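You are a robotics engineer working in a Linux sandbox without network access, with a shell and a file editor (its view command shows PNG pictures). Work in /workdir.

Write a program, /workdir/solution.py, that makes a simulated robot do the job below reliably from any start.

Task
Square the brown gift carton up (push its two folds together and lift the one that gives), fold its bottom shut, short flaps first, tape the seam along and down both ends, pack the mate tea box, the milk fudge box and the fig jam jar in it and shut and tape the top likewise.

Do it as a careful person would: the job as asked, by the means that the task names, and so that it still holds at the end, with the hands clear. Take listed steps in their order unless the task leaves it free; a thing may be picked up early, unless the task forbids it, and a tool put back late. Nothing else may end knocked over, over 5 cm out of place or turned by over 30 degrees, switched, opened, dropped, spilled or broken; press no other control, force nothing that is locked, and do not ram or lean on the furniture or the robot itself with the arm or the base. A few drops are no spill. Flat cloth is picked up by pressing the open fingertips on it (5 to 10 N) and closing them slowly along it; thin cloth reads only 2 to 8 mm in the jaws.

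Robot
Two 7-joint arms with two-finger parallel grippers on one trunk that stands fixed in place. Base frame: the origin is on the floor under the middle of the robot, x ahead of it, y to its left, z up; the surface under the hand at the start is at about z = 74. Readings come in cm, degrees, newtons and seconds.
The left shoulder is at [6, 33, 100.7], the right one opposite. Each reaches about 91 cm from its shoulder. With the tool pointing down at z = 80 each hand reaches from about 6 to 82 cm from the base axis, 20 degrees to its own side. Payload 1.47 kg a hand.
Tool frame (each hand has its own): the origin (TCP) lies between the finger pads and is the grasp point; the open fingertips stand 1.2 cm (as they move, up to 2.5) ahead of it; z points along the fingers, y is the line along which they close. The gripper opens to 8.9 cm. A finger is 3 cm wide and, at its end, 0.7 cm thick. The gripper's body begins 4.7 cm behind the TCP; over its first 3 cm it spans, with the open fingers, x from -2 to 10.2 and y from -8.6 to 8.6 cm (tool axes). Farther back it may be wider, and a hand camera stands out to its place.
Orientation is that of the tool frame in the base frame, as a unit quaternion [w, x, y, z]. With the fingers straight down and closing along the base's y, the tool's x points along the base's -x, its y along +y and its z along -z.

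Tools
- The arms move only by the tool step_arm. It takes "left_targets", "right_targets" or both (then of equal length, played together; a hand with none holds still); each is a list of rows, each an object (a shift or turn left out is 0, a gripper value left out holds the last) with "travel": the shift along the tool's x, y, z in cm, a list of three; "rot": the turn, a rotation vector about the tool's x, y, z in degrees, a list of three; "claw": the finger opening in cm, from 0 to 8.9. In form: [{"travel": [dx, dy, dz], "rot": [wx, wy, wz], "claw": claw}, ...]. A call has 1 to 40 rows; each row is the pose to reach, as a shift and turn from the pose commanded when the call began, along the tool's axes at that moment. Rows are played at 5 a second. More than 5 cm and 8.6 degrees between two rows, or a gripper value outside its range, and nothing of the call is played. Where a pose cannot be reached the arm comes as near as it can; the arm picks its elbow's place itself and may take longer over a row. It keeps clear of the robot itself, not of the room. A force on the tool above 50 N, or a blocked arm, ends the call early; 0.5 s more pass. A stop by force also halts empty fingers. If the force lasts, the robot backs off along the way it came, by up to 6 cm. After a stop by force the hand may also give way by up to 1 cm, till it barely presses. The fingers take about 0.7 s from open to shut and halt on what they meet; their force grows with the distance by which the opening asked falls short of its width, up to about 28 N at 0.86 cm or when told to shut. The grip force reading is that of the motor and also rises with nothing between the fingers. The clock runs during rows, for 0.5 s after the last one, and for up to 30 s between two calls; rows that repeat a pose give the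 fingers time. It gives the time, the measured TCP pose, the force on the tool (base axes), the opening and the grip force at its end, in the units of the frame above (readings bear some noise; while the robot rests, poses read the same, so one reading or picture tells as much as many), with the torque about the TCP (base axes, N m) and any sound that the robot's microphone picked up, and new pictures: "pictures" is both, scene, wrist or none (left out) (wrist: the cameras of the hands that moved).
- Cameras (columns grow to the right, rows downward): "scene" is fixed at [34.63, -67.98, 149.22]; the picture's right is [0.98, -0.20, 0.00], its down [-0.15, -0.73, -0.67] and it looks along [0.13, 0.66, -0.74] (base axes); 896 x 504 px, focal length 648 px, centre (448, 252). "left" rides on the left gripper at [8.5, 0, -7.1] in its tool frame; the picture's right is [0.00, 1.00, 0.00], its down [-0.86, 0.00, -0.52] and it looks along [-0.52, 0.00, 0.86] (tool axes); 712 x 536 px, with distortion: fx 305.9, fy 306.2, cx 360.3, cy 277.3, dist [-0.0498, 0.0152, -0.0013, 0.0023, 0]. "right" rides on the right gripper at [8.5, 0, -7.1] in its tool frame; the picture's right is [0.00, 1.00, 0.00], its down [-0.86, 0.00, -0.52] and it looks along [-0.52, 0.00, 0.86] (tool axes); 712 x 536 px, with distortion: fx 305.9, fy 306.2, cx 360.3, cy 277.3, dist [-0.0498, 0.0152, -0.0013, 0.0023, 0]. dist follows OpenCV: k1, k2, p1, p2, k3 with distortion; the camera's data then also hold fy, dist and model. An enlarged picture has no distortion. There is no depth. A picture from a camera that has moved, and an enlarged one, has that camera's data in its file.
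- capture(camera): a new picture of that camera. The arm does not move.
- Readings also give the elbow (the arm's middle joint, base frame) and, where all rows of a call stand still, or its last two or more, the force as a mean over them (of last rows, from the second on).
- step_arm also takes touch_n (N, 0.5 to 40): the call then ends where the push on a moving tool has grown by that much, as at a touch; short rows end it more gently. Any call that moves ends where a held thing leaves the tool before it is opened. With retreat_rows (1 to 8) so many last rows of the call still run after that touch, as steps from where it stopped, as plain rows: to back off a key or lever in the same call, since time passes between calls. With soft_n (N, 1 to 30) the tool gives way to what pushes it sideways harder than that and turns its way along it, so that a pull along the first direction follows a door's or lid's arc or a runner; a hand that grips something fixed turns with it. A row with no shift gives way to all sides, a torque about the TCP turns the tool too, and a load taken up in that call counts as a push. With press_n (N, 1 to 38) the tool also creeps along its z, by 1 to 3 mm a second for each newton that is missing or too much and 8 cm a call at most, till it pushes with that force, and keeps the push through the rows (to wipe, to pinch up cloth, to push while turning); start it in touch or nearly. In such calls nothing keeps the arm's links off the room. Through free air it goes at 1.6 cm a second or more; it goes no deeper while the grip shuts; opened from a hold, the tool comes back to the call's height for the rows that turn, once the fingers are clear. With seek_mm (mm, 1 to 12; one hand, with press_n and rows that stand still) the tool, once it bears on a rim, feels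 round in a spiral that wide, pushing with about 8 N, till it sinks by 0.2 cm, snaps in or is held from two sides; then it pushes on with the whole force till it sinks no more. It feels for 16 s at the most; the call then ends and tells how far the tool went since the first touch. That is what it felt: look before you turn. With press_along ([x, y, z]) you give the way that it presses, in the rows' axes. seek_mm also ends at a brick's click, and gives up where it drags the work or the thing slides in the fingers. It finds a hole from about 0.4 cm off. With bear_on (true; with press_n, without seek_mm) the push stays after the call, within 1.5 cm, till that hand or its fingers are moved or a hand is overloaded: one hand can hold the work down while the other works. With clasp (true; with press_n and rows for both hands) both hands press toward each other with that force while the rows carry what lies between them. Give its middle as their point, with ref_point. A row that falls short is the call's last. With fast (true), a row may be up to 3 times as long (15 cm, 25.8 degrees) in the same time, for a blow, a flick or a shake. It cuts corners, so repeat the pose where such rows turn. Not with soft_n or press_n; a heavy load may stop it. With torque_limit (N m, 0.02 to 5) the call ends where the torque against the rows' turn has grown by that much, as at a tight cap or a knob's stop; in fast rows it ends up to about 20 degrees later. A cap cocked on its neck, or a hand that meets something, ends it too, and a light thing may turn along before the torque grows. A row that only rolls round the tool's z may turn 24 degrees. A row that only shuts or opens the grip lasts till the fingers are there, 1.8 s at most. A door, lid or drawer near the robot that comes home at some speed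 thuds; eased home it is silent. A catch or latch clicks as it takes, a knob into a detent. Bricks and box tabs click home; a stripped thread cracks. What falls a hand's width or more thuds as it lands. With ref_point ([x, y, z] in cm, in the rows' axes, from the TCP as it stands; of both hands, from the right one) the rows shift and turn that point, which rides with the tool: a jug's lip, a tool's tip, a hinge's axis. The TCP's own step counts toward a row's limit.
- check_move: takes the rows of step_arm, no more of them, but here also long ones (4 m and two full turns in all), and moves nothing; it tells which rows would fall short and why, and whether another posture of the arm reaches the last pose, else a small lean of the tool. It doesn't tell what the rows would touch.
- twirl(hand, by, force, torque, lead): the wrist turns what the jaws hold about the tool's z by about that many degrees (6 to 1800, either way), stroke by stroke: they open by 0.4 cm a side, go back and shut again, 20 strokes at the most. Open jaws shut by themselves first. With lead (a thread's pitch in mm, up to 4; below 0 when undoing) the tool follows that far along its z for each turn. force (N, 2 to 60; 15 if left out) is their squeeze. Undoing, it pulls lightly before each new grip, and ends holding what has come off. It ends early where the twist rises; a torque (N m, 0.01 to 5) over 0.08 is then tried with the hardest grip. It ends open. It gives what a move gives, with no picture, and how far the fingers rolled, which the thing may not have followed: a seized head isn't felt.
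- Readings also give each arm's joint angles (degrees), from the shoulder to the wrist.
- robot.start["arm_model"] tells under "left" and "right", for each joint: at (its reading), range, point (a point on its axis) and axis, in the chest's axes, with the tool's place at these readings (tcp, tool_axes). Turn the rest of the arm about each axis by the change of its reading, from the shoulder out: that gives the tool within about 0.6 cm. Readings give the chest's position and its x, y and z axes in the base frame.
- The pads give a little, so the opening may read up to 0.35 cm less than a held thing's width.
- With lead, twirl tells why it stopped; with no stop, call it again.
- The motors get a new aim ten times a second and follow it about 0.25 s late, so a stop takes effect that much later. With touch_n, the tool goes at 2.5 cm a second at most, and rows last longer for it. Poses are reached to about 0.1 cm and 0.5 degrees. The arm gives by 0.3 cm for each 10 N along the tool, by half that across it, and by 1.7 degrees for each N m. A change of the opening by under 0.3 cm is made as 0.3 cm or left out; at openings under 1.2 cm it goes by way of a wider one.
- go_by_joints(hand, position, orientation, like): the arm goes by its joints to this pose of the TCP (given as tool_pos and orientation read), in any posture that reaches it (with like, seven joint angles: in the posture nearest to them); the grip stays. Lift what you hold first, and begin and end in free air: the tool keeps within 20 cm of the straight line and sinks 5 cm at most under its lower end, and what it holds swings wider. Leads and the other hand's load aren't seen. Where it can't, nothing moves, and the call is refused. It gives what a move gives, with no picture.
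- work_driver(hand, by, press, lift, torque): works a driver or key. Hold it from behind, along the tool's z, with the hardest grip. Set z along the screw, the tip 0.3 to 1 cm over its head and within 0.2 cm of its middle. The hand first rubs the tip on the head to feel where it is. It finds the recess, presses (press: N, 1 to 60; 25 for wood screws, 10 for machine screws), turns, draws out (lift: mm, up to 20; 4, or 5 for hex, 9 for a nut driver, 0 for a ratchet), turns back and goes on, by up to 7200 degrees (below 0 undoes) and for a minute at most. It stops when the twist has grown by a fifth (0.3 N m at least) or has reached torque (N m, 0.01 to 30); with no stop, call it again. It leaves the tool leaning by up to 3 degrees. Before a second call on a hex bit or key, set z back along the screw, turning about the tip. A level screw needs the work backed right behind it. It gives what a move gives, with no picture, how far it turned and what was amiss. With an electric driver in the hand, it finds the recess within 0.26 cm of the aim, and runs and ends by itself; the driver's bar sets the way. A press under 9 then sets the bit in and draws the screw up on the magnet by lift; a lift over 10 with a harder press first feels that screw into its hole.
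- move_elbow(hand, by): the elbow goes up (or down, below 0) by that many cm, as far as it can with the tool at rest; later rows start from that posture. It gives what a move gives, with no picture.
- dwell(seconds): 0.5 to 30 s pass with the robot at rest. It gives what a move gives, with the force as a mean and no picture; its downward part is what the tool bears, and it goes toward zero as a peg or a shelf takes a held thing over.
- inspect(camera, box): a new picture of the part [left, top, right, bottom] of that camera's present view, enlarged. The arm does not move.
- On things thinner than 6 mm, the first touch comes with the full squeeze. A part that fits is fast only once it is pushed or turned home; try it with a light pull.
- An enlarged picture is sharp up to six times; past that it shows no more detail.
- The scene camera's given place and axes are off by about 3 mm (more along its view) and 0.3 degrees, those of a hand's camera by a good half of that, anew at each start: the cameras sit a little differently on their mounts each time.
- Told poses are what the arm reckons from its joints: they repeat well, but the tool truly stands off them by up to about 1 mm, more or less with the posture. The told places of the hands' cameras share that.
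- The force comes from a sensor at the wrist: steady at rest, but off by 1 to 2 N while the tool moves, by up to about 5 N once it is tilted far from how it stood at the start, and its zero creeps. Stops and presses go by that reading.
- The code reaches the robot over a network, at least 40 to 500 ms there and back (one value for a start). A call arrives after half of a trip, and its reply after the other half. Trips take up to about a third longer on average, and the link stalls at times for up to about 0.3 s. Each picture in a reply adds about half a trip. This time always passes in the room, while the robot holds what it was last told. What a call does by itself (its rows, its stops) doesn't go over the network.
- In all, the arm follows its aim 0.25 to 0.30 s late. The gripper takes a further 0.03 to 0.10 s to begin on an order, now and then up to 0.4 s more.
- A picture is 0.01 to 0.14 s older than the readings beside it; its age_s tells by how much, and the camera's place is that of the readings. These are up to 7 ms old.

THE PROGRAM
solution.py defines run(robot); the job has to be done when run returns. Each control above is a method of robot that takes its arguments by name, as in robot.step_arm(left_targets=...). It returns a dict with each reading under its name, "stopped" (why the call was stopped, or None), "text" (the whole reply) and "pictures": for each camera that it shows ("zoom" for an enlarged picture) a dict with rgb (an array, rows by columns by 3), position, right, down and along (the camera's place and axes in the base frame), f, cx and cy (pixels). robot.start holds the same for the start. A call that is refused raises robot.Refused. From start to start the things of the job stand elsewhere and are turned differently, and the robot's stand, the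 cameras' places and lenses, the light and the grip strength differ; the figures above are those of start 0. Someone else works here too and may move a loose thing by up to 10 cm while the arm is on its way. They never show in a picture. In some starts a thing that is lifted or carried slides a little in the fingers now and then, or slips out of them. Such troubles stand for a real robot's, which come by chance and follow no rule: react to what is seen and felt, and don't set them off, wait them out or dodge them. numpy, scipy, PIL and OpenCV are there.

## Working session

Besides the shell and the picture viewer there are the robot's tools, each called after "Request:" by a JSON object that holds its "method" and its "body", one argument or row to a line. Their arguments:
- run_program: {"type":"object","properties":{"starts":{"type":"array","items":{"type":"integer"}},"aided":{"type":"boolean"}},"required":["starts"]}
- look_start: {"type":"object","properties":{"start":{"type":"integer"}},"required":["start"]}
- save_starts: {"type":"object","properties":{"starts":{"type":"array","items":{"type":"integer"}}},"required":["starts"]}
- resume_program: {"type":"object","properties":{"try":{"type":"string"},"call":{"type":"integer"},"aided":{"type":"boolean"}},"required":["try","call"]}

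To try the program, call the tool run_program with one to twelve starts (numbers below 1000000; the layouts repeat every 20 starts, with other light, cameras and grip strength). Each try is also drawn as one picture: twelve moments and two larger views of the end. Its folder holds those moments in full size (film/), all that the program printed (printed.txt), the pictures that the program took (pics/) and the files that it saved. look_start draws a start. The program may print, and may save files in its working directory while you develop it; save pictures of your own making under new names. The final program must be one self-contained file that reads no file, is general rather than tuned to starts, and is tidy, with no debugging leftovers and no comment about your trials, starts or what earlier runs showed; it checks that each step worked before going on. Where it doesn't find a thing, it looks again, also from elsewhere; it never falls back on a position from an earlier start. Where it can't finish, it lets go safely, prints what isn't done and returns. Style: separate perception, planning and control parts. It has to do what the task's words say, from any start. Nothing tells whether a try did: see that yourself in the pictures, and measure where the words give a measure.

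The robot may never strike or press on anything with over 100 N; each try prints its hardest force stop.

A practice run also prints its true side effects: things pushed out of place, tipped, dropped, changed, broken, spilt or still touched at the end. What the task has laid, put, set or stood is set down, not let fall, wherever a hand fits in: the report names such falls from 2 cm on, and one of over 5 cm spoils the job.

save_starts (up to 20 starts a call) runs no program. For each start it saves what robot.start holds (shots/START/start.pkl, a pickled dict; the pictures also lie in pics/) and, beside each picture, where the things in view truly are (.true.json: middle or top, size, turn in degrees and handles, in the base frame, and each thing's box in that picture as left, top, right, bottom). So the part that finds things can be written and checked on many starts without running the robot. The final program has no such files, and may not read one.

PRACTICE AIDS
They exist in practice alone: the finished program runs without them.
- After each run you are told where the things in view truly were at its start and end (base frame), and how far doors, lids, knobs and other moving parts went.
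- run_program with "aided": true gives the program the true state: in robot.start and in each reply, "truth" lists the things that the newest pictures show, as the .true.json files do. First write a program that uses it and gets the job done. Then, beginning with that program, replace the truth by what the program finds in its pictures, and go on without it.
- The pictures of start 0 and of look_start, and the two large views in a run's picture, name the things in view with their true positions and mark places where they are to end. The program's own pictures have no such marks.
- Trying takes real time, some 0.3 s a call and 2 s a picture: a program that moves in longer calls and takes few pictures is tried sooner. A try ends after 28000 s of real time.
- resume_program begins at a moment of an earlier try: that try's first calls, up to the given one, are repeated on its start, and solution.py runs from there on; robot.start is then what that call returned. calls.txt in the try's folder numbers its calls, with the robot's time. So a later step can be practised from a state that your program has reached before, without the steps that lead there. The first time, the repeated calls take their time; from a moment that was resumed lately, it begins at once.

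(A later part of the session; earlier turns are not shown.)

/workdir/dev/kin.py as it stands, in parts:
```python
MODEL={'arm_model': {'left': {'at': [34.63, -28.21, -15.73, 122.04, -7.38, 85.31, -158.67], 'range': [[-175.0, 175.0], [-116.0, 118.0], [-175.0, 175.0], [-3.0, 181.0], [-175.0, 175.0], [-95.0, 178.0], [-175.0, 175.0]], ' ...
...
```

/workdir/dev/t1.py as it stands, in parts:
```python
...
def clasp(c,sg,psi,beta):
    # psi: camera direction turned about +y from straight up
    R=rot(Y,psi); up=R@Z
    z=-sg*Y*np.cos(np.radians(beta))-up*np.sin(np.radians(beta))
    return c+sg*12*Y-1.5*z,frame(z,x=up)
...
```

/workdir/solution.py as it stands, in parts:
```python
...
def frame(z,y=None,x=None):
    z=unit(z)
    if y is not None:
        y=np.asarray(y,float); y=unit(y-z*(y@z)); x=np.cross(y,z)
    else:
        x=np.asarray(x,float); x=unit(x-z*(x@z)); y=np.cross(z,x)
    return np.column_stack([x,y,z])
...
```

```bash
cd /workdir && mkdir -p src && cat > src/0_head.py <<'E'
"""Square up a flat carton, shut and tape its bottom, pack three goods, shut and tape its top.

Parts: geometry, perception (Eyes), planning (poses and postures), control (Rig), the job.
Lengths are in cm, angles in degrees, forces in N, all in the base frame.
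"""
from collections import namedtuple

import cv2
import numpy as np
from scipy.optimize import minimize
from scipy.spatial.transform import Rotation

# ======================================================================================
# Geometry and the sizes of things
# ======================================================================================
X, Y, Z = np.eye(3)
HANDS = ("left", "right")
SIDE = {"left": 1, "right": -1}
TABLE = 74.0
OPEN = 8.9

LONG, SHORT, WALL, FLAP, BOARD = 24.3, 17.4, 10.1, 8.45, 0.35  # crease to crease
LYING = (SHORT + BOARD) / 2  # height of the walls' middle: on a long wall,
ON_FLAPS = WALL / 2 + 0.05 + FLAP  # on the open top flaps,
UPRIGHT = WALL / 2 + 0.25  # and on the shut bottom
CREASE = WALL / 2 + 0.05  # from the walls' middle to a long flap's crease

GOODS = {"tea box": (11.0, 5.0, 4.0), "fudge box": (9.5, 4.8, 3.0), "jam jar": (5.4, 5.4, 6.1)}

# The tape gun's axes: from the handle to the nose, toward the blade, and up as it lies.
GUN_HEIGHT = 2.9
GUN_ROLLER = np.array([10.6, -6.0, 0.0])  # from the hub of the roll
GUN_GRIP = np.array([-8.7, -2.7, 0.6])


class Trouble(Exception):
    """A step did not go as it should."""


def sin(angle):
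    return np.sin(np.radians(angle))


def cos(angle):
    return np.cos(np.radians(angle))


def unit(v):
    return np.asarray(v, float) / np.linalg.norm(v)


def turn(axis, angle):
    return Rotation.from_rotvec(unit(axis) * np.radians(angle)).as_matrix()


def tool_axes(z, x):
    """The tool's orientation with the fingers along z and the camera on the side of x."""
    z = unit(z)
    x = unit(x - z * (x @ z))
    return np.column_stack([x, np.cross(z, x), z])


def sweep(start, end, step):
    """Even steps after start, up to and with end."""
    return np.linspace(start, end, 2 + int(abs(end - start) / step))[1:]


class Pose(namedtuple("Pose", "p R claw", defaults=[None])):
    """Place and orientation of a TCP, and the opening of its fingers."""

    def moved(self, shift):
        return self._replace(p=self.p + shift)

    def opened(self, claw):
        return self._replace(claw=claw)


class Spot:
    """A place on the table and a heading: `along` is the thing's length, `across` its width."""

    def __init__(self, x, y, yaw):
        self.x, self.y, self.yaw = x, y, yaw
        self.along = turn(Z, yaw) @ X
        self.across = np.cross(self.along, Z)

    def at(self, along=0.0, across=0.0, up=0.0):
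        return np.array([self.x, self.y, TABLE + up]) + along * self.along + across * self.across

    def distance(self, other):
        return np.hypot(self.x - other.x, self.y - other.y)

    def __repr__(self):  #D
        return "(%.2f %.2f %.1f)" % (self.x, self.y, self.yaw)  #D

E
cat > src/2_plan.py <<'E'

# ======================================================================================
# Planning: postures of the arms
# ======================================================================================
class Chain:
    """Kinematics of one arm, for many postures at once."""

    def __init__(self, start, hand):
        model = start["arm_model"][hand]
        chest = np.array(start["chest position"])
        self.side = SIDE[hand]
        self.zero = np.radians(model["at"])
        self.limits = np.radians(model["range"]).T
        self.points = np.array(model["point"]) + chest
        self.axes = np.array([unit(axis) for axis in model["axis"]])
        self.tcp = np.array(model["tcp"]) + chest
        self.tool = Rotation.from_matrix(np.array(model["tool_axes"]).T).as_matrix()
        low, high = [-60, -70, -170, 20, -170, -80, -170], [170, 100, 170, 170, 170, 170, 170]
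        self.seeds = np.radians(np.random.default_rng(1).uniform(low, high, (200, 7)))

    def forward(self, q):
        """TCP place and orientation, and a point on each joint's axis with that axis."""
        R, t = np.tile(np.eye(3), (len(q), 1, 1)), np.zeros((len(q), 3))
        points, axes = [], []
        for point, axis, angle in zip(self.points, self.axes, (q - self.zero).T):
            points.append(R @ point + t)
            axes.append(R @ axis)
            K, angle = np.cross(np.eye(3), axis), angle[:, None, None]
            R = R @ (np.eye(3) + np.sin(angle) * K + (1 - np.cos(angle)) * (K @ K))
            t = points[-1] - R @ point
        return R @ self.tcp + t, R @ self.tool, np.stack(points, 1), np.stack(axes, 1)

    def solve(self, pose, q, rounds):
        """Damped least squares from each q: postures, their misses, joints and Jacobians."""
        for left_over in range(rounds, -1, -1):
            p, R, points, axes = self.forward(q)
            twist = Rotation.from_matrix(pose.R @ R.transpose(0, 2, 1)).as_rotvec()
            error = np.hstack([(pose.p - p) / 30, twist])
            miss = 30 * np.linalg.norm(error, axis=1)
            J = np.concatenate([np.cross(axes, p[:, None] - points) / 30, axes], 2)
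            if not left_over or miss.max() < 0.02:
                return q, miss, points, J
            damped = J.transpose(0, 2, 1) @ J + 5e-4 * np.eye(6)
            step = (J @ np.linalg.solve(damped, error[..., None]))[..., 0]
            step *= 0.4 / np.maximum(0.4, np.abs(step).max(1))[:, None]
            q = np.clip(q + step, *self.limits)

    def posture(self, path, now):
        """The best posture to begin a path in, and its score (below 0: it falls short)."""
        q, miss, _, _ = self.solve(path[0], np.vstack([now, self.seeds]), 50)
        first = q = q[miss < 0.1]
        if not len(q):
            return None, -np.inf
        worst = np.inf
        for pose in densified(path, 8, 15):
            q, miss, points, J = self.solve(pose, q, 6)
            arm = points[:, 2:6]
            to_limit = np.degrees(np.minimum(q - self.limits[0], self.limits[1] - q).min(1))
            sticks_out = np.minimum(self.side * arm[..., 1] - 46, 122 - arm[..., 2]).max(1)
            worst = np.minimum(worst, [
                np.minimum(to_limit, 25),
                2 * np.minimum(arm[..., 2].min(1) - TABLE, 22),
                100 * np.minimum(np.linalg.svd(J, compute_uv=False)[:, -1], 0.25),
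                np.minimum(np.degrees(q[:, 5]) + 15, 0),
                -4 * np.maximum(sticks_out, 0) * (self.side > 0),
                -200 * (miss > 0.2)])
        way = np.degrees(np.abs(first - now)) @ [1, 1, 1, 1, 0.5, 0.5, 0.2]
        score = worst.sum(0) - 0.06 * way
        best = score.argmax()
        trace("   plan", worst[:, best].round(), np.degrees(first[best]).round(), np.degrees(q[best]).round())  #D
        return first[best], score[best]


def between(a, b, count):
    """Even steps from pose a to pose b."""
    twist = Rotation.from_matrix(a.R.T @ b.R).as_rotvec()
    return [Pose(a.p + (b.p - a.p) * k, a.R @ Rotation.from_rotvec(twist * k).as_matrix(), b.claw)
            for k in np.arange(1, count + 1) / count]


def steps_needed(a, b, step, twist):
    angle = np.degrees(Rotation.from_matrix(a.R.T @ b.R).magnitude())
    return max(1, int(np.ceil(np.linalg.norm(b.p - a.p) / step)), int(np.ceil(angle / twist)))


def densified(path, step, twist):
    poses = [path[0]]
    for a, b in zip(path, path[1:]):
        poses += between(a, b, steps_needed(a, b, step, twist))
    return poses


def per_hand(moments):
    """From a list of {hand: pose} to {hand: list of poses}."""
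    return {hand: [moment[hand] for moment in moments] for hand in moments[0]}


# ======================================================================================
# Planning: poses of the hands
# ======================================================================================
def tip_length(gap):
    """How far the fingertips stand ahead of the TCP."""
    return 1.2 + 1.3 * np.sqrt(max(0.0, 1 - (gap / OPEN) ** 2))


def tip_at(point, R):
    """The pose that puts the lowest edge of the shut fingertips on a point."""
    return Pose(point - tip_length(0) * R[:, 2] + 0.7 * np.sign(R[2, 1]) * R[:, 1], R, 0)


def rest_pose(hand):
    return Pose(np.array([36.0, 27.0 * SIDE[hand] - 6, 118.0]), tool_axes(-Z, -X), OPEN)


class Opening:
    """Fingertip poses that shear the flat carton open while its lower long wall stays down."""

    def __init__(self, along, left, right):
        self.along, self.left, self.right = along, left, right
        self.R = tool_axes(-Z, -np.cross(along, Z))

    def drift(self, angle):
        """The carton slides to the right as it opens, which makes room for the left hand."""
        return -0.7 * SHORT * (1 - cos(min(angle, 90))) * self.along

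    def prop(self, angle, squeeze):
        """The left finger stays at the left fold, leans clear of the wall, and leaves past 90."""
        held = min(angle, 90)
        lean = np.clip(0.9 * (held - 40), 0, None)
        R = turn(np.cross(self.along, Z), -lean) @ self.R
        climb = np.interp(held, [45, 85], [0, 2])
        tip = self.left - tip_length(0) * Z + self.drift(angle)
        tip = tip + (0.7 * sin(lean) + climb) * Z
        tip = tip - (squeeze + 0.7 * (1 - cos(lean)) + climb * cos(held) / sin(held)) * self.along
        tip = tip + np.clip(angle - 90, 0, 40) * (0.4 * self.along + 0.45 * Z)
        return Pose(tip - tip_length(0) * R[:, 2], R)

    def lift(self, angle, squeeze, furthest):
        """The right finger carries the right fold along its arc."""
        sink = np.interp(angle, [2, 10, 80, 110], [0.6, 0.68, 0.7, 0.8]) if angle >= furthest else 0.5
        arc = (17 * (1 - cos(angle)) + squeeze) * self.along + (17 * sin(angle) - sink) * Z
        return Pose(self.right + self.drift(furthest) + arc, self.R)


class Clasp(namedtuple("Clasp", "middle axis up half tilt gap")):
    """The fingertips of both hands on two opposite walls; the axis points to the left hand."""

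    def poses(self, out):
        poses = {}
        for hand, side in SIDE.items():
            R = tool_axes(-side * self.axis * cos(self.tilt) - self.up * sin(self.tilt), self.up)
            touch = self.middle + side * (self.half + out) * self.axis
            poses[hand] = Pose(touch - R @ [1.5, 0, tip_length(self.gap)], R, self.gap)
        return poses

    def raised(self, height):
        return self._replace(middle=self.middle + height * Z)


# A quarter roll away from the robot: the heights of the walls' middle before and after it,
# the clasped point (over that middle before and after it), the opening, the hands' first lean.
Roll = namedtuple("Roll", "before after over_before over_after gap lead")
STAND_UP = Roll(LYING, ON_FLAPS, 2.5, 0.0, OPEN, 45)
LAY_DOWN = Roll(ON_FLAPS, LYING, 1.0, 2.5, 4.0, 45)
SET_UPRIGHT = Roll(LYING, UPRIGHT, 3.5, 2.0, 4.0, 58)


def roll_clasp(roll, spot, angle):
    """The clasp on the end walls with the carton rolled by an angle, just on the table."""
    R = turn(spot.along, angle)
    height = roll.before * cos(angle) + roll.after * sin(angle)
    middle = spot.at(up=height) + R @ (roll.over_before * Z - roll.over_after * spot.across)
    up = turn(spot.along, angle - roll.lead) @ Z
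    return Clasp(middle, spot.along, up, LONG / 2, 33, roll.gap)


def swivel_clasp(spot, top, heading, width):
    """The clasp from above that turns the shut carton on the table."""
    return Clasp(spot.at(up=top - 2.5), turn(Z, heading) @ X, Z, width / 2, 58, OPEN)


def short_flap_pose(spot, top, hand, angle):
    """A fingertip on the outer face of that hand's short flap, folded in by an angle."""
    inward = -SIDE[hand] * spot.along
    lean = np.interp(angle, [0, 90], [55, 35])
    R = tool_axes(inward * sin(lean) - Z * cos(lean), inward)
    normal = Z * sin(angle) - inward * cos(angle)
    tip = [[x, y, z] for x in (-1.5, 1.5) for y, z in ((0, 2.5), (0, 1.5))] @ R.T
    clear = 0.2 - ((tip - 2.5 * R[:, 2]) @ normal).min()
    crease = spot.at(up=top - 0.4) - LONG / 2 * inward
    point = crease + 6.3 * (inward * sin(angle) + Z * cos(angle)) + clear * normal
    return Pose(point - 2.5 * R[:, 2], R, 0)


def both_short_flaps_pose(spot, top):
    """The open right hand with a fingertip on each short flap, leaning off the near flap."""
    R = tool_axes(-Z * cos(25) - spot.across * sin(25), -spot.across)
    return Pose(spot.at(0, -1.5, top + 0.06) - tip_length(OPEN) * R[:, 2], R, OPEN)


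def long_flap_pose(spot, top, hand, angle, press=0.45, radius=FLAP, back=0.0):
    """A fingertip on a long flap: the left hand's on the near one, the right's on the far one."""
    side = SIDE[hand]
    along, lean = (9.5, 35) if hand == "left" else (-5.0, 30)
    R = tool_axes(-Z * cos(lean) - side * spot.along * sin(lean), -spot.across)
    across = -side * (SHORT / 2 - radius * sin(angle) + back)
    return tip_at(spot.at(along, across, top + radius * cos(angle) + 0.18 * sin(angle) - press), R)


def seam_pose(spot, top, press):
    """The left fingertip on the seam's left end, where it holds both flaps and the carton."""
    return long_flap_pose(spot, top, "left", 90, press, back=-0.25)


GUN_TOOL = tool_axes(X - Z, X)  # the tool's axes in the gun's


def gun_grasp(spot):
    G = turn(Z, spot.yaw)
    return Pose(spot.at(up=GUN_HEIGHT) + G @ GUN_GRIP, G @ GUN_TOOL)


def roller_pose(spot, along, up, lean):
    """The pose that puts the gun's roller on the seam's line, with the handle leaning left."""
    nose = -Z * cos(lean) - spot.along * sin(lean)
    blade = Z * sin(lean) - spot.along * cos(lean)
    G = np.column_stack([nose, blade, np.cross(nose, blade)])
    return Pose(spot.at(along, 0, up) + G @ (GUN_GRIP - GUN_ROLLER), G @ GUN_TOOL)


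def roller_place(pose):
    return pose.p + pose.R @ GUN_TOOL.T @ (GUN_ROLLER - GUN_GRIP)


def grasp_axes(heading, lean):
    """Fingers down, with the camera toward a heading and the wrist leaning that way."""
    toward = turn(Z, heading) @ X
    return tool_axes(-Z * cos(lean) - toward * sin(lean), toward)


# How each good is gripped (TCP height, lean), and its way in the carton: along, across,
# height of its foot, and the camera's heading from the seam's.
Stow = namedtuple("Stow", "grip lean way")
STOWS = {
    "tea box": Stow(3.1, 11, [(-3.0, 0.0, 21, 0), (-3.0, 0.0, 1.5, 0), (-5.8, -0.1, 1.5, 12)]),
    "fudge box": Stow(3.0, 11, [(4.0, 0.0, 21, 180), (4.0, 0.0, 5.6, 180), (6.4, -0.2, 5.6, 178),
                                (6.4, -0.2, 1.5, 178)]),
    "jam jar": Stow(4.6, 19, [(-3.5, 0.0, 21, 0), (-3.5, 0.0, 5.8, 0), (-1.5, 3.4, 5.8, 45),
                              (-0.1, 5.5, 5.8, 90), (-0.1, 5.5, 1.5, 90)]),
}


def stow_path(name, spot):
    stow = STOWS[name]
    return [Pose(spot.at(along, across, up + stow.grip), grasp_axes(spot.yaw + heading, stow.lean))
            for along, across, up, heading in stow.way]

E
cat > src/3_control.py <<'E'

# ======================================================================================
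# Control
# ======================================================================================
class Rig:
    """Both arms: keeps the commanded poses and plays poses as rows."""

    def __init__(self, robot):
        self.robot, self.reply = robot, robot.start
        self.chains = {hand: Chain(robot.start, hand) for hand in HANDS}
        self.aim = {hand: self.pose(hand) for hand in HANDS}

    def pose(self, hand):
        w, x, y, z = self.reply[hand + "_orientation"]
        return Pose(np.array(self.reply[hand + "_tool_pos"], float),
                    Rotation.from_quat([x, y, z, w]).as_matrix())

    def force(self, hand):
        return np.array(self.reply[hand + "_contact_force"], float)

    def gap(self, hand):
        return self.reply[hand + "_finger_gap"]

    def joints(self, hand):
        return np.radians(self.reply[hand + "_joint angles"])

    def settle(self, *hands):
        """In free air the commanded pose is the measured one."""
        for hand in hands:
            self.aim[hand] = self.pose(hand)

    def move(self, step=4.0, twist=8.0, hold=0, touch=None, **paths):
        """Play a pose or a list of poses for each hand. Tells whether a touch ended it."""
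        paths = {hand: path if isinstance(path, list) else [path] for hand, path in paths.items()}
        rows = {hand: [self.aim[hand]] for hand in paths}
        for index in range(max(map(len, paths.values()))):
            goals = {hand: path[min(index, len(path) - 1)] for hand, path in paths.items()}
            count = max(steps_needed(rows[hand][-1], goals[hand], step, twist) for hand in paths)
            for hand in paths:
                rows[hand] += between(rows[hand][-1], goals[hand], count)
        rows = {hand: poses[1:] + poses[-1:] * hold for hand, poses in rows.items()}
        for first in range(0, max(map(len, rows.values())), 40):
            if self._play({hand: poses[first:first + 40] for hand, poses in rows.items()}, touch):
                return True
        return False

    def _play(self, rows, touch):
        order = {hand + "_targets": [self._row(hand, pose) for pose in poses]
                 for hand, poses in rows.items()}
        if touch:
            order["touch_n"] = touch
        self.reply = self.robot.step_arm(**order)
        stopped = self.reply["stopped"]
        if stopped:
            self.settle(*rows)
            if touch and "as much as was asked" in stopped:
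                return True
            raise Trouble("a move was stopped: " + stopped)
        self.aim.update({hand: poses[-1] for hand, poses in rows.items()})
        for hand in rows:
            give = np.linalg.norm(self.force(hand))
            if steps_needed(self.aim[hand], self.pose(hand), 0.8 + 0.12 * give, 3 + 0.4 * give) > 1:
                trace("   short", hand, self.aim[hand].p, self.pose(hand).p, self.reply[hand + "_joint angles"], self.reply["text"][:400])  #D
                self.settle(hand)
                raise Trouble(f"the {hand} hand fell short of its pose")
        return False

    def _row(self, hand, pose):
        aim = self.aim[hand]
        row = {"travel": (aim.R.T @ (pose.p - aim.p)).tolist(),
               "rot": Rotation.from_matrix(aim.R.T @ pose.R).as_rotvec(degrees=True).tolist()}
        if pose.claw is not None:
            row["claw"] = float(pose.claw)
        return row

    def shift(self, by, *hands, **options):
        return self.move(**{hand: self.aim[hand].moved(by) for hand in hands}, **options)

    def grip(self, hand, claw):
        self.move(hold=3, **{hand: self.aim[hand].opened(claw)})

    def wait(self, seconds):
        self.reply = self.robot.dwell(seconds=seconds)

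    def swing(self, hand, path):
        """Go by the joints to a path's first pose, in a posture that can follow the path."""
        posture, score = self.chains[hand].posture(path, self.joints(hand))
        if score < -60:
            raise Trouble(f"the {hand} arm cannot reach what it has to")
        x, y, z, w = Rotation.from_matrix(path[0].R).as_quat()
        try:
            self.reply = self.robot.go_by_joints(hand=hand, position=path[0].p.tolist(),
                                                 orientation=[w, x, y, z],
                                                 like=np.degrees(posture).tolist())
        except self.robot.Refused as refusal:
            raise Trouble(f"the {hand} arm cannot swing there: {refusal}") from None
        self.settle(hand)
        trace("   swung", hand, np.abs(np.degrees(self.joints(hand) - posture)).max().round())  #D
        if self.reply["stopped"]:
            raise Trouble("a swing was stopped: " + self.reply["stopped"])

    def rise(self, height, *hands):
        """Straight up to a height over the table."""
        lifts = {hand: self.aim[hand].moved(Z * max(0, TABLE + height - self.aim[hand].p[2]))
                 for hand in hands}
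        self.move(**lifts)
        self.settle(*hands)

    def rest(self, *hands):
        for hand in hands:
            self.swing(hand, [rest_pose(hand)])

    def squeeze(self, poses, axis, out, least, force):
        """Bring both hands in from poses(out) till they press with a force: out and force."""
        zero = self.force("left") - self.force("right")
        pressed = 0.0
        while pressed < force:
            out -= np.clip(0.035 * (force + 3 - pressed), 0.12, 0.45)
            if out < least:
                raise Trouble("nothing is between the hands")
            self.move(step=0.25, hold=1, **poses(out))
            pressed = (self.force("left") - self.force("right") - zero) @ axis / 2
        trace("   squeezed %.2f %.1f" % (out, pressed))  #D
        return out, pressed

E
cat > src/4_job.py <<'E'

# ======================================================================================
# The job
# ======================================================================================
class Job:
    def __init__(self, robot):
        self.rig = Rig(robot)
        self.eyes = Eyes(robot)
        self.site = None

    # ---- squaring up ----------------------------------------------------------------
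    def square_up(self, flat, force=17):
        rig, along = self.rig, flat.along
        R = tool_axes(-Z, -flat.across)

        def at_folds(out, height=0.1):
            return {hand: Pose(flat.at(side * (20.6 + 0.7 + out), 0, tip_length(0) + height), R, 0)
                    for hand, side in SIDE.items()}

        preview = Opening(along, *(pose.p for pose in at_folds(0).values()))
        angles = range(2, 135, 22)
        rig.swing("left", [at_folds(1.3, 25)["left"]] + [preview.prop(a, 0) for a in angles])
        rig.swing("right", [at_folds(1.3, 25)["right"]] + [preview.lift(a, 0, a) for a in angles])
        rig.move(**at_folds(1.3, 4))
        if rig.move(step=0.5, touch=8, **at_folds(1.3)):
            raise Trouble("a finger came down on something")
        out, pressed = rig.squeeze(at_folds, along, 1.3, -3.0, force)
        give = 0.045 * pressed
        opening = Opening(along, *(pose.p for pose in at_folds(out + give).values()))

        def shear(start, end, **options):
            moments = []
            for angle in sweep(start, end, 4):
                furthest = max(angle, start)
                squeeze = np.interp(furthest, [20, 35, 60], [give, 0.25, 0.1])
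                moments.append({"left": opening.prop(furthest, squeeze),
                                "right": opening.lift(angle, squeeze, furthest)})
            touched = rig.move(hold=2, **per_hand(moments), **options)
            state(rig, "shear %d" % end)  #D
            return touched

        shear(2, 20, step=2)
        shear(20, 95, step=2)
        shear(95, 124, step=2)
        shear(124, 130, step=0.3, touch=10)
        rig.wait(8)
        shear(130, 65, step=2)
        rig.shift(3 * Z - 3 * along, "right")
        rig.rise(32, *HANDS)

    # ---- turning the carton over and round -------------------------------------------
    def take(self, clasp, force):
        """Close both hands on the carton from 3 cm off; tells how far in they had to go."""
        self.rig.move(**clasp.poses(3))
        self.rig.settle(*HANDS)
        self.rig.move(step=0.6, hold=1, **clasp.poses(1.0))
        return self.rig.squeeze(clasp.poses, clasp.axis, 1.0, -2.0, force)[0]

    def set_down(self, clasp, out):
        """Lower the clasped carton till the table bears it, and draw the hands off."""
        rig = self.rig
        rig.move(step=1, hold=1, **clasp.raised(0.7).poses(out))
        if not rig.move(step=0.12, touch=3, **clasp.raised(-1.5).poses(out)):
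            raise Trouble("the carton did not meet the table")
        trace("   set down", [(rig.aim[h].p - clasp.poses(out)[h].p).round(2) for h in HANDS], rig.force("left"), rig.force("right"))  #D
        for distance, step in ((1.0, 0.3), (2.5, 1.5)):
            rig.move(step=step, **{hand: rig.aim[hand].moved(side * distance * clasp.axis)
                                   for hand, side in SIDE.items()})
        rig.settle(*HANDS)

    def roll(self, roll, spot):
        """Carry the carton to the site and give it a quarter roll there."""
        rig = self.rig
        first, last = roll_clasp(roll, spot, 0), roll_clasp(roll, self.site, 90)
        lift = 4.0 if spot.distance(self.site) > 2 else 1.5
        way = [first.raised(lift), roll_clasp(roll, self.site, 0).raised(lift)]
        way += [roll_clasp(roll, self.site, angle).raised(1.5) for angle in sweep(0, 90, 7)]
        over = first.raised(TABLE + 32 - first.middle[2]).poses(4)
        preview = per_hand([over, first.poses(3)] + [clasp.poses(0) for clasp in way[::3] + [last]])
        for hand in HANDS:
            rig.swing(hand, preview[hand])
        rig.move(**first.raised(6).poses(4))
        out = self.take(first, 7)
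        rig.move(step=2, **per_hand([clasp.poses(out) for clasp in way]))
        state(rig, "rolled")  #D
        self.set_down(last, out)
        rig.rise(34, *HANDS)
        state(rig, "released")  #D

    def swivel(self, spot, top):
        """Turn the shut carton half round in three strokes."""
        rig = self.rig
        strokes = [(spot.yaw, 145, LONG), (55, 145, SHORT), (55, self.site.yaw, LONG)]
        clasps = [[swivel_clasp(self.site, top, heading, width)
                   for heading in [start, *sweep(start, end, 7)]] for start, end, width in strokes]
        clasps[0][0] = swivel_clasp(spot, top, spot.yaw, LONG)
        preview = per_hand([clasps[0][0].raised(12).poses(3)] + [
            clasp.poses(0) for clasp in clasps[0][::4] + clasps[1][::-4] + clasps[2]])
        for hand in HANDS:
            rig.swing(hand, preview[hand])
        heading = spot.yaw
        for (start, end, width), stroke in zip(strokes, clasps):
            rig.move(**per_hand([swivel_clasp(self.site, top, h, LONG).raised(6).poses(3)
                                 for h in sweep(heading, start, 7)] + [stroke[0].raised(6).poses(3)]))
            out = self.take(stroke[0], 9)
            rig.move(step=2, **per_hand([clasp.raised(0.7).poses(out) for clasp in stroke]))
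            self.set_down(stroke[-1], out)
            rig.shift(6 * Z, *HANDS)
            state(rig, "stroke")  #D
            heading = end
        rig.rise(top + 14, *HANDS)

    # ---- shutting an end --------------------------------------------------------------
    def fold_short_flaps(self, spot, top):
        """Fold both well past level and hold them, so that they stay nearly shut."""
        rig = self.rig
        paths = {hand: [short_flap_pose(spot, top, hand, angle) for angle in sweep(-33, 120, 8)]
                 for hand in HANDS}
        for hand, path in paths.items():
            rig.swing(hand, [path[0].moved(10 * Z)] + path[::4])
        rig.move(**{hand: path[0] for hand, path in paths.items()})
        if rig.move(hold=2, touch=14, **paths):
            raise Trouble("a short flap does not fold")
        state(rig, "shorts")  #D
        rig.wait(5)
        rig.move(**{hand: path[-2:-9:-1] for hand, path in paths.items()})
        rig.move(**{hand: rig.aim[hand].moved(10 * Z + 5 * side * spot.along)
                    for hand, side in SIDE.items()})
        state(rig, "shorts rest")  #D

    def fold_long_flaps(self, spot, top):
        """Fold both by pressing on their edges; the left hand ends up holding the seam."""
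        rig = self.rig

        def arc(hand, start, end, **options):
            return [long_flap_pose(spot, top, hand, a, **options) for a in sweep(start, end, 6)]

        def near(angle, press):
            return long_flap_pose(spot, top, "left", angle, press)

        def far(press):
            return long_flap_pose(spot, top, "right", 0, press)

        def fold(**path):
            if rig.move(hold=2, touch=22, **path):
                raise Trouble("a long flap does not fold")
            state(rig, "long")  #D

        shorts = both_short_flaps_pose(spot, top)
        rig.swing("left", [near(0, -6).moved(4 * spot.along)] + arc("left", 0, 90)[::3])
        rig.swing("right", [shorts.moved(13 * Z), shorts, far(-5)] + arc("right", 0, 90)[::3])
        rig.move(left=near(0, -1), right=shorts.moved(5 * Z))
        fold(right=shorts, step=1)
        rig.move(left=near(0, 0.45), step=0.3, hold=2)
        fold(left=arc("left", 0, 42))
        rig.move(right=[shorts.moved(2 * Z + spot.across), shorts.moved(12 * Z + 3 * spot.across)],
                 step=1.5)
        fold(left=arc("left", 42, 90))
        rig.wait(2)
        face = {"radius": 7.2, "back": 1.5}
        rig.move(left=arc("left", 90, 45) + [near(45, -0.6)] + [
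            long_flap_pose(spot, top, "left", 45, press, **face) for press in (-1.5, 0)])
        fold(left=arc("left", 45, 90, **face))
        rig.move(right=[far(-5), far(-1)])
        rig.move(right=far(0.45), step=0.3, hold=2)
        fold(right=arc("right", 0, 90))
        rig.move(left=[rig.aim["left"].moved(2 * Z), seam_pose(spot, top, -1.5),
                       seam_pose(spot, top, 0.9)], step=0.7, hold=2)
        rig.shift(3 * Z, "right", step=1.5)
        rig.shift(14 * Z - 14 * spot.along, "right")
        state(rig, "held")  #D

    def hold_seam(self, spot, top):
        rig = self.rig
        rig.swing("left", [seam_pose(spot, top, -12), seam_pose(spot, top, 0)])
        rig.move(left=seam_pose(spot, top, -1.5))
        rig.move(left=seam_pose(spot, top, 0.8), step=0.4, hold=2)
        state(rig, "hold")  #D

    def let_seam_go(self, top):
        self.rig.shift(2 * Z, "left", step=0.5)
        self.rig.rise(top + 14, "left")

    # ---- taping -----------------------------------------------------------------------
    def take_gun(self, home):
        rig = self.rig
        grasp = gun_grasp(home).opened(6.5)
        rig.swing("right", [grasp.moved(16 * Z), grasp, grasp.moved(30 * Z)])
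        rig.move(right=grasp.moved(5 * Z))
        if rig.move(right=grasp, step=1, touch=8):
            raise Trouble("the fingers came down on the tape gun")
        rig.grip("right", 0)
        rig.shift(30 * Z, "right", step=2.5, hold=1)
        state(rig, "gun")  #D
        if not 1.6 < rig.gap("right") < 3.0:
            raise Trouble("the tape gun is not in the hand")

    def put_gun_back(self, home):
        rig = self.rig
        grasp = gun_grasp(home)
        rig.swing("right", [grasp.moved(30 * Z), grasp])
        rig.move(right=grasp.moved(2 * Z), step=2.5, hold=1)
        rig.move(right=grasp.moved(-1 * Z), step=0.15, touch=4)
        trace("   gun down", rig.aim["right"].p - grasp.p)  #D
        rig.grip("right", 6.5)
        rig.rise(20, "right")

    def roll_tape(self, spot, top):
        """Tape up the right end wall and along the seam to past its middle."""
        rig = self.rig
        wall, lean = -(LONG + BOARD) / 2, -25

        def roller(along, up, lean=lean):
            return roller_pose(spot, along, top + up, lean)

        def find(goal, normal):
            """Feel for a surface; tells where the roller's axis is as it just touches."""
            rig.move(right=rig.aim["right"], hold=1)
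            zero = rig.force("right")
            if not rig.move(right=goal, step=0.15, touch=2.5):
                raise Trouble("the roller did not meet the carton")
            trace("   found", (roller_place(rig.pose("right")) - spot.at(up=top)).round(2), rig.force("right") - zero)  #D
            return (roller_place(rig.pose("right")) - spot.at(up=top)) @ normal, zero

        start = roller(wall - 6, 8)
        rig.swing("right", [start, roller(wall - 4, -5), roller(wall, 1), roller(4, 1, 0)])
        rig.move(right=[roller(wall + 2.5, 6), roller(wall + 2.5, 2.8)])
        level, _ = find(roller(wall + 2.5, -0.5), Z)
        rig.shift(3 * Z, "right")
        rig.settle("right")
        rig.move(right=[roller(wall - 4, 4), roller(wall - 4, -5.2), roller(wall - 2.6, -5.2)])
        face, zero = find(roller(wall + 0.5, -5.2), spot.along)
        rig.shift(-2 * spot.along, "right")
        rig.settle("right")
        press = 1.0
        for up in (-5.2, -5.2, -3.0, -0.6):
            rig.move(right=roller(face + press, up), step=0.35, hold=1)
            pushed = (zero - rig.force("right")) @ spot.along
            trace("   wall", up, round(press, 2), round(pushed, 1), rig.gap("right"))  #D
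            press += np.clip((6.5 - pushed) / 8, -0.3, 0.3)
        sink = 0.35
        rig.move(step=0.3, right=[
            roller(wall - (wall - face - press) * cos(a), (level - sink) * sin(a)) for a in (15, 45, 70, 90)])
        for along in np.arange(wall + 1, 5, 2.0):
            rig.move(right=roller(along, level - sink, np.interp(along, [wall + 2, 2], [lean, 0])),
                     step=0.5, twist=2, hold=1)
            pushed = (rig.force("right") - zero) @ Z
            trace("   top", round(along, 1), round(sink, 2), round(pushed, 1), rig.gap("right"), rig.force("left"))  #D
            sink += np.clip((8 - pushed) / 25, -0.2, 0.2)
        rig.shift(3 * Z, "right", step=1)
        rig.move(right=start)

    # ---- packing ----------------------------------------------------------------------
    def pack(self, name, good, spot):
        rig, stow = self.rig, STOWS[name]
        width = GOODS[name][1]
        headings = range(0, 360, 45) if name == "jam jar" else (good.yaw, good.yaw + 180)
        grasps = [Pose(good.at(up=stow.grip), grasp_axes(h, stow.lean), OPEN) for h in headings]
        paths = [[grasp.moved(20 * Z), grasp, grasp.moved(24 * Z)] for grasp in grasps]
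        path = max(paths, key=lambda p: rig.chains["left"].posture(p, rig.joints("left"))[1])
        rig.swing("left", path)
        rig.move(left=path[1].moved(6 * Z))
        if rig.move(left=path[1], step=1, touch=6):
            raise Trouble("the fingers came down on the " + name)
        rig.grip("left", width - 0.5)
        rig.move(left=path[2].opened(None), step=3)
        state(rig, "lifted")  #D
        way = stow_path(name, spot)
        rig.swing("left", [way[0].moved(3 * Z)] + way)
        if rig.move(left=way, step=1.5, twist=5, touch=8):
            state(rig, "bump")  #D
            raise Trouble("the way into the carton is blocked")
        rig.move(left=way[-1].moved(-2 * Z), step=0.15, touch=3)
        trace("   put", rig.aim["left"].p[2] - TABLE - stow.grip)  #D
        rig.shift(0.1 * Z, "left")
        rig.grip("left", width + 0.9)
        rig.settle("left")
        clear = TABLE + stow.grip + 5.6
        rig.move(left=[pose.moved(Z * max(0, clear - pose.p[2])) for pose in way[::-1]], step=2, twist=6)
        state(rig, "packed")  #D

E
cat > dev/shim.py <<'E'
np.set_printoptions(precision=2, suppress=True, linewidth=170, legacy='1.25')
_log=open('log.txt','w')
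def trace(*a):
    _log.write(' '.join(str(x) for x in a)+'\n'); _log.flush()
def truth(rep):
    t=rep.get('truth') or []
    if isinstance(t,dict): t=t['things']
    return {x['name'].replace('brown gift carton','c').strip():x for x in t}
def angles(T):
    o=[]
    for n,k in (('right wall','RW'),('back wall','BW'),('left wall','LW'),('left bottom flap','lb'),('right bottom flap','rb'),('front bottom flap','fb'),('back bottom flap','bb'),('left top flap','lt'),('right top flap','rt'),('front top flap','ft'),('back top flap','bt')):
        if 'c '+n in T: o.append('%s%.0f'%(k,T['c '+n]['now']))
    c=T.get('c')
    return ' '.join(o)+(' | %s y%s t%s'%(c['centre'],c['yaw'],c['tilt']) if c else '')
PICS=0
def state(rig,tag):
    T={}
    for cam in('scene','right','left')[:PICS]: T.update(truth(rig.robot.capture(camera=cam)))
    trace(tag,'t%.0f'%rig.reply['time'],*['%s F%s g%.2f'%(h[0].upper(),rig.force(h).round(1),rig.gap(h)) for h in HANDS],angles(T))
def resumed(robot):
    if 'arm_model' not in robot.start: robot.start.update(MODEL)
E
head -1 dev/kin.py >> dev/shim.py
cat > src/1_see.py <<'E'
class Eyes:
    def __init__(self, robot): self.robot=robot
E
cat > dev/m1.py <<'E'
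def cam_at(target,dist,along,right=Y):
    a=unit(along); r=unit(right-a*(right@a)); d=np.cross(a,r)
    C=np.column_stack([[0,1,0],unit([-.856,0,-.517]),unit([-.517,0,.856])])
    R=np.column_stack([r,d,a])@C.T
    return Pose(np.asarray(target)-a*dist-R@np.array([8.5,0,-7.1]),R,OPEN)
def look(job,hand,target,dist=48,along=(.25,0,-1)):
    P=cam_at(np.array(target,float),dist,along); job.rig.swing(hand,[P]); job.rig.grip(hand,OPEN)
    return truth(job.rig.robot.capture(camera=hand))
def carton(job,h):
    job.rig.rest('left'); T=look(job,'right',job.site.at(up=h),38)
    trace('  carton',angles(T),T.get('c inside')); return T
def mid(T):
    P=[T[k]['centre'] for k in('c','c back wall') if k in T]
    return P
def run(robot):
    global PICS; PICS=2
    resumed(robot); job=Job(robot); rig=job.rig
    try:
        rig.rise(36,*HANDS); rig.rest('left')
        T=look(job,'right',[50,-25,74]); T.update(look(job,'right',[45,-52,74],40)); rig.rest('right'); T.update(look(job,'left',[50,14,74])); rig.rest('left')
        trace({k:(t['centre'],t.get('yaw')) for k,t in T.items() if k[:2]!='c '})
        c=T['c']; yaw=c['yaw']+180; f=Spot(*c['centre'][:2],yaw); flat=Spot(*f.at(-8.6)[:2],yaw)
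        lf=T['leaflet']['centre'][0]-9.65-2.5
        job.site=site=Spot(min(max(46,flat.x-9),lf-16.5),-18,90); trace('site',site)
        gun=Spot(*T['red tape gun']['centre'][:2],T['red tape gun']['yaw']); gun=Spot(*gun.at(3.5,-1)[:2],gun.yaw)
        job.square_up(flat)
        T2=carton(job,8); c=T2['c']; a=90
        for k in('c left wall','c right wall'):
            if k in T2: a=T2[k]['now']
        tube=Spot(*c['centre'][:2],c['yaw']+180); trace('tube',tube,a); tube=Spot(*tube.at(11.3*cos(a)/sin(a))[:2],tube.yaw)
        job.roll(STAND_UP,tube); carton(job,18)
        for top in(ON_FLAPS+CREASE,UPRIGHT+CREASE):
            job.fold_short_flaps(site,top); job.fold_long_flaps(site,top)
            for half in(0,1):
                job.take_gun(gun); job.roll_tape(site,top); job.put_gun_back(gun); job.let_seam_go(top); carton(job,top)
                if not half: job.swivel(site,top); carton(job,top); job.hold_seam(site,top)
            if top>15:
                job.roll(LAY_DOWN,site); carton(job,8); job.roll(SET_UPRIGHT,site); carton(job,10); rig.rest('right')
                for n,k in(('tea box','mate tea box'),('fudge box','milk fudge box'),('jam jar','fig jam jar')):
                    job.pack(n,Spot(*T[k]['centre'][:2],T[k]['yaw']),site)
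                T3=carton(job,10); trace({k:(t['centre'],t.get('yaw'),t.get('tilt')) for k,t in T3.items() if k[:2]!='c '})
    except Trouble as e:
        trace('TROUBLE',e); state(rig,'end')
E
cat > mk.sh <<'E'
cd /workdir; cat src/*.py dev/shim.py dev/$1.py > solution.py; python3 -m py_compile solution.py
E
sh mk.sh m1; cat last.sh; grep -h "as much as" -r runs/*/calls.txt | head -2
```

```text
#!/bin/bash
d=$(ls -d /workdir/runs/* | tail -1); echo $d; cat $d/log.txt | sed -E 's/ [lrfb][bt]-?0\b//g; s/ +/ /g; s/\[ /[/g'
```

Request:
{"method": "run_program", "body": {
  "starts": [0],
  "aided": true
}}

```text
start 0: the program crashed; ended at 18 s after 13 calls; force stops 0; side effects: none; picture: runs/027_start0/film.png
truly, at the start (base frame, cm): brown gift carton middle [47.9, -6.2, 74.2], turned -110.0 degrees; mate tea box middle [42.2, 16.9, 76.0], turned -154.0 degrees; brown gift carton inside top [43.7, -4.7, 82.8], turned -110.0 degrees; milk fudge box middle [54.4, 27.5, 75.5], turned 64.0 degrees; fig jam jar middle [41.1, 29.4, 77.0], turned -80.0 degrees; brown gift carton back bottom flap middle [33.4, -19.1, 75.2], turned to 0.0 degrees (shut 90.0, open 0.0); brown gift carton back wall middle [42.2, -22.2, 75.2], turned to 178.0 degrees (shut 90.0, open 0.0); brown gift carton right bottom flap middle [32.6, -22.5, 74.5], turned to -0.0 degrees (shut 90.0, open 0.0); brown gift carton front bottom flap middle [39.1, -3.1, 74.2], turned to 0.0 degrees (shut 90.0, open 0.0); brown gift carton right wall middle [41.0, -25.6, 74.5], turned to 2.0 degrees (shut 90.0, open 0.0); brown gift carton left bottom flap middle [40.7, 0.1, 74.9], turned to 0.0 degrees (shut 90.0, open 0.0); brown gift carton left wall middle [49.1, -2.9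, 74.9], turned to 2.0 degrees (shut 90.0, open 0.0); brown gift carton back top flap middle [51.0, -25.4, 75.2], turned to 0.0 degrees (shut 90.0, open 0.0); brown gift carton right top flap middle [49.5, -28.6, 74.5], turned to -0.0 degrees (shut 90.0, open 0.0); brown gift carton front top flap middle [56.8, -9.4, 74.2], turned to 0.0 degrees (shut 90.0, open 0.0); brown gift carton left top flap middle [57.6, -6.0, 74.9], turned to 0.0 degrees (shut 90.0, open 0.0)
truly, at the end (base frame, cm): brown gift carton middle [47.9, -6.2, 74.2], turned -110.0 degrees; mate tea box middle [42.2, 16.9, 76.0], turned -154.0 degrees; brown gift carton inside top [43.7, -4.7, 82.8], turned -110.0 degrees; milk fudge box middle [54.4, 27.5, 75.5], turned 64.0 degrees; fig jam jar middle [41.1, 29.4, 77.0], turned -80.0 degrees; brown gift carton right wall middle [41.0, -25.6, 74.5], turned to 2.0 degrees (shut 90.0, open 0.0); brown gift carton back wall middle [42.2, -22.2, 75.2], turned to 178.0 degrees (shut 90.0, open 0.0); brown gift carton right bottom flap middle [32.6, -22.5, 74.5], turned to -0.0 degrees (shut 90.0, open 0.0)
truly, parts that move: brown gift carton back bottom flap turns from 90 (shut) to 0 (open) degrees: 0 at the start, 0 to 0 on the way, 0 at the end; brown gift carton back wall turns from 90 (shut) to 0 (open) degrees: 178 at the start, 178 to 178 on the way, 178 at the end; brown gift carton right bottom flap turns from 90 (shut) to 0 (open) degrees: -0 at the start, -0 to -0 on the way, -0 at the end; brown gift carton front bottom flap turns from 90 (shut) to 0 (open) degrees: 0 at the start, 0 to 0 on the way, 0 at the end; brown gift carton right wall turns from 90 (shut) to 0 (open) degrees: 2 at the start, 2 to 2 on the way, 2 at the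 end; brown gift carton left bottom flap turns from 90 (shut) to 0 (open) degrees: 0 at the start, 0 to 0 on the way, 0 at the end; brown gift carton left wall turns from 90 (shut) to 0 (open) degrees: 2 at the start, 2 to 2 on the way, 2 at the end; brown gift carton back top flap turns from 90 (shut) to 0 (open) degrees: 0 at the start, 0 to 0 on the way, 0 at the end
Traceback (most recent call last):
  File "solution.py", line 804, in run
    lf=T['leaflet']['centre'][0]-9.65-2.5
       ~^^^^^^^^^^^
KeyError: 'leaflet'
```

```bash
cd /workdir && ./last.sh | cut -c1-260
```

```text
/workdir/runs/027_start0
 plan [25. 44. 25. 0. -0. 0.] [53. -28. -21. 106. -10. 101. -147.] [53. -28. -21. 106. -10. 101. -147.]
 swung left 1.0
 plan [25. 44. 25. 0. -0. 0.] [112. -33. -75. 91. -22. 111. -143.] [112. -33. -75. 91. -22. 111. -143.]
 swung right 0.0
 plan [25. 44. 25. 0. -0. 0.] [101. -84. -51. 98. -65. 142. -147.] [101. -84. -51. 98. -65. 142. -147.]
 swung right 3.0
 plan [25. 44. 25. 0. -0. 0.] [99. -62. -37. 104. -40. 125. -126.] [99. -62. -37. 104. -40. 125. -126.]
 swung right 2.0
 plan [25. 44. 25. 0. -0. 0.] [135. -37. -82. 84. -23. 110. -129.] [135. -37. -82. 84. -23. 110. -129.]
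 swung left 1.0
 plan [25. 44. 25. 0. -0. 0.] [97. -43. -40. 104. -28. 109. -125.] [97. -43. -40. 104. -28. 109. -125.]
 swung left 3.0
{'c': ([47.9, -6.2, 74.2], -110.0), 'mate tea box': ([42.2, 16.9, 76.0], -154.0), 'milk fudge box': ([54.4, 27.5, 75.5], 64.0), 'fig jam jar': ([41.1, 29.4, 77.0], -80.0), 'red tape gun': ([47.9, -48.6, 76.9], 10.0)}
```

```bash
cd /workdir && python3 - <<'E'
s=open('src/2_plan.py').read()
s=s.replace("""                100 * np.minimum(np.linalg.svd""","""                0.6 * (points[:, 3, 2] - 130),
                100 * np.minimum(np.linalg.svd""")
s=s.replace("""        trace("   plan", worst[:, best].round(), np.degrees(first[best]).round(), np.degrees(q[best]).round())  #D""","""        if score[best] < 72: trace("   plan", self.side, worst[:, best].round(), np.degrees(first[best]).round(), np.degrees(q[best]).round())  #D""")
open('src/2_plan.py','w').write(s)
s=open('src/3_control.py').read()
s=s.replace("""        trace("   swung", hand, np.abs(np.degrees(self.joints(hand) - posture)).max().round())  #D""","""        if np.abs(np.degrees(self.joints(hand) - posture)).max() > 12: trace("   swung", hand, np.degrees(self.joints(hand)).round(), np.degrees(posture).round())  #D""")
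open('src/3_control.py','w').write(s)
s=open('dev/m1.py').read()
s=s.replace("lf=T['leaflet']['centre'][0]-9.65-2.5","lf=70")
open('dev/m1.py','w').write(s)
E
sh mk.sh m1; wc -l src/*
```

```text
   94 src/0_head.py
    2 src/1_see.py
  258 src/2_plan.py
  125 src/3_control.py
  281 src/4_job.py
  760 total
```

Request:
{"method": "run_program", "body": {
  "starts": [0],
  "aided": true
}}

```text
start 0: the program ran to its end; ended at 192 s after 112 calls; force stops 1, the hardest at 70 N; side effects: gift carton back bottom is still touched; gift carton front bottom is still touched; picture: runs/028_start0/film.png
truly, at the start (base frame, cm): brown gift carton middle [47.9, -6.2, 74.2], turned -110.0 degrees; mate tea box middle [42.2, 16.9, 76.0], turned -154.0 degrees; brown gift carton inside top [43.7, -4.7, 82.8], turned -110.0 degrees; milk fudge box middle [54.4, 27.5, 75.5], turned 64.0 degrees; fig jam jar middle [41.1, 29.4, 77.0], turned -80.0 degrees; brown gift carton back bottom flap middle [33.4, -19.1, 75.2], turned to 0.0 degrees (shut 90.0, open 0.0); brown gift carton back wall middle [42.2, -22.2, 75.2], turned to 178.0 degrees (shut 90.0, open 0.0); brown gift carton right bottom flap middle [32.6, -22.5, 74.5], turned to -0.0 degrees (shut 90.0, open 0.0); brown gift carton front bottom flap middle [39.1, -3.1, 74.2], turned to 0.0 degrees (shut 90.0, open 0.0); brown gift carton right wall middle [41.0, -25.6, 74.5], turned to 2.0 degrees (shut 90.0, open 0.0); brown gift carton left bottom flap middle [40.7, 0.1, 74.9], turned to 0.0 degrees (shut 90.0, open 0.0); brown gift carton left wall middle [49.1, -2.9, 74.9], turned to 2.0 degrees (shut 90.0, open 0.0); brown gift carton back top flap middle [51.0, -25.4, 75.2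], turned to 0.0 degrees (shut 90.0, open 0.0); brown gift carton right top flap middle [49.5, -28.6, 74.5], turned to -0.0 degrees (shut 90.0, open 0.0); brown gift carton front top flap middle [56.8, -9.4, 74.2], turned to 0.0 degrees (shut 90.0, open 0.0); brown gift carton left top flap middle [57.6, -6.0, 74.9], turned to 0.0 degrees (shut 90.0, open 0.0)
truly, at the end (base frame, cm): brown gift carton middle [37.9, -17.8, 87.6], turned -89.0 degrees; mate tea box middle [42.2, 16.9, 76.0], turned -154.0 degrees; brown gift carton inside top [46.6, -17.7, 92.1], turned -89.0 degrees; milk fudge box middle [54.4, 27.5, 75.5], turned 64.0 degrees; fig jam jar middle [41.1, 29.4, 77.0], turned -80.0 degrees; brown gift carton left bottom flap middle [46.4, -10.1, 92.3], turned to 89.7 degrees (shut 90.0, open 0.0); brown gift carton right bottom flap middle [46.7, -25.8, 92.3], turned to 89.7 degrees (shut 90.0, open 0.0); brown gift carton left wall middle [46.5, -5.8, 87.6], turned to 88.3 degrees (shut 90.0, open 0.0); brown gift carton front bottom flap middle [42.2, -17.8, 92.7], turned to 89.6 degrees (shut 90.0, open 0.0); brown gift carton right wall middle [46.7, -30.1, 87.6], turned to 88.4 degrees (shut 90.0, open 0.0); brown gift carton back bottom flap middle [50.9, -18.1, 92.8], turned to 89.4 degrees (shut 90.0, open 0.0); brown gift carton back wall middle [55.3, -18.1, 87.6], turned to 91.6 degrees (shut 90.0, open 0.0); brown gift carton left top flap middle [46.5, -5.8, 78.7], turned to -0.0 degrees (shut 90.0, open 0.0); brown gift carton right top flap middle [46.7, -30.1, 78.7], turned to -0.0 degrees (shut 90.0, open 0.0); brown gift carton front top flap middle [37.8, -17.8, 78.3], turned to -1.1 degrees (shut 90.0, open 0.0); brown gift carton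 back top flap middle [55.0, -18.1, 78.3], turned to 2.9 degrees (shut 90.0, open 0.0)
truly, parts that move: brown gift carton back bottom flap turns from 90 (shut) to 0 (open) degrees: 0 at the start, -0.5 to 90.3 on the way, 89.4 at the end; brown gift carton back wall turns from 90 (shut) to 0 (open) degrees: 178 at the start, 48.1 to 178 on the way, 91.6 at the end; brown gift carton right bottom flap turns from 90 (shut) to 0 (open) degrees: -0 at the start, -0 to 118 on the way, 89.7 at the end; brown gift carton front bottom flap turns from 90 (shut) to 0 (open) degrees: 0 at the start, 0 to 90.3 on the way, 89.6 at the end; brown gift carton right wall turns from 90 (shut) to 0 (open) degrees: 2 at the start, 2 to 131.9 on the way, 88.4 at the end; brown gift carton left bottom flap turns from 90 (shut) to 0 (open) degrees: 0 at the start, 0 to 115.6 on the way, 89.7 at the end; brown gift carton left wall turns from 90 (shut) to 0 (open) degrees: 2 at the start, 2 to 131.9 on the way, 88.3 at the end; brown gift carton back top flap turns from 90 (shut) to 0 (open) degrees: 0 at the start, -0.1 to 3 on the way, 2.9 at the end
```

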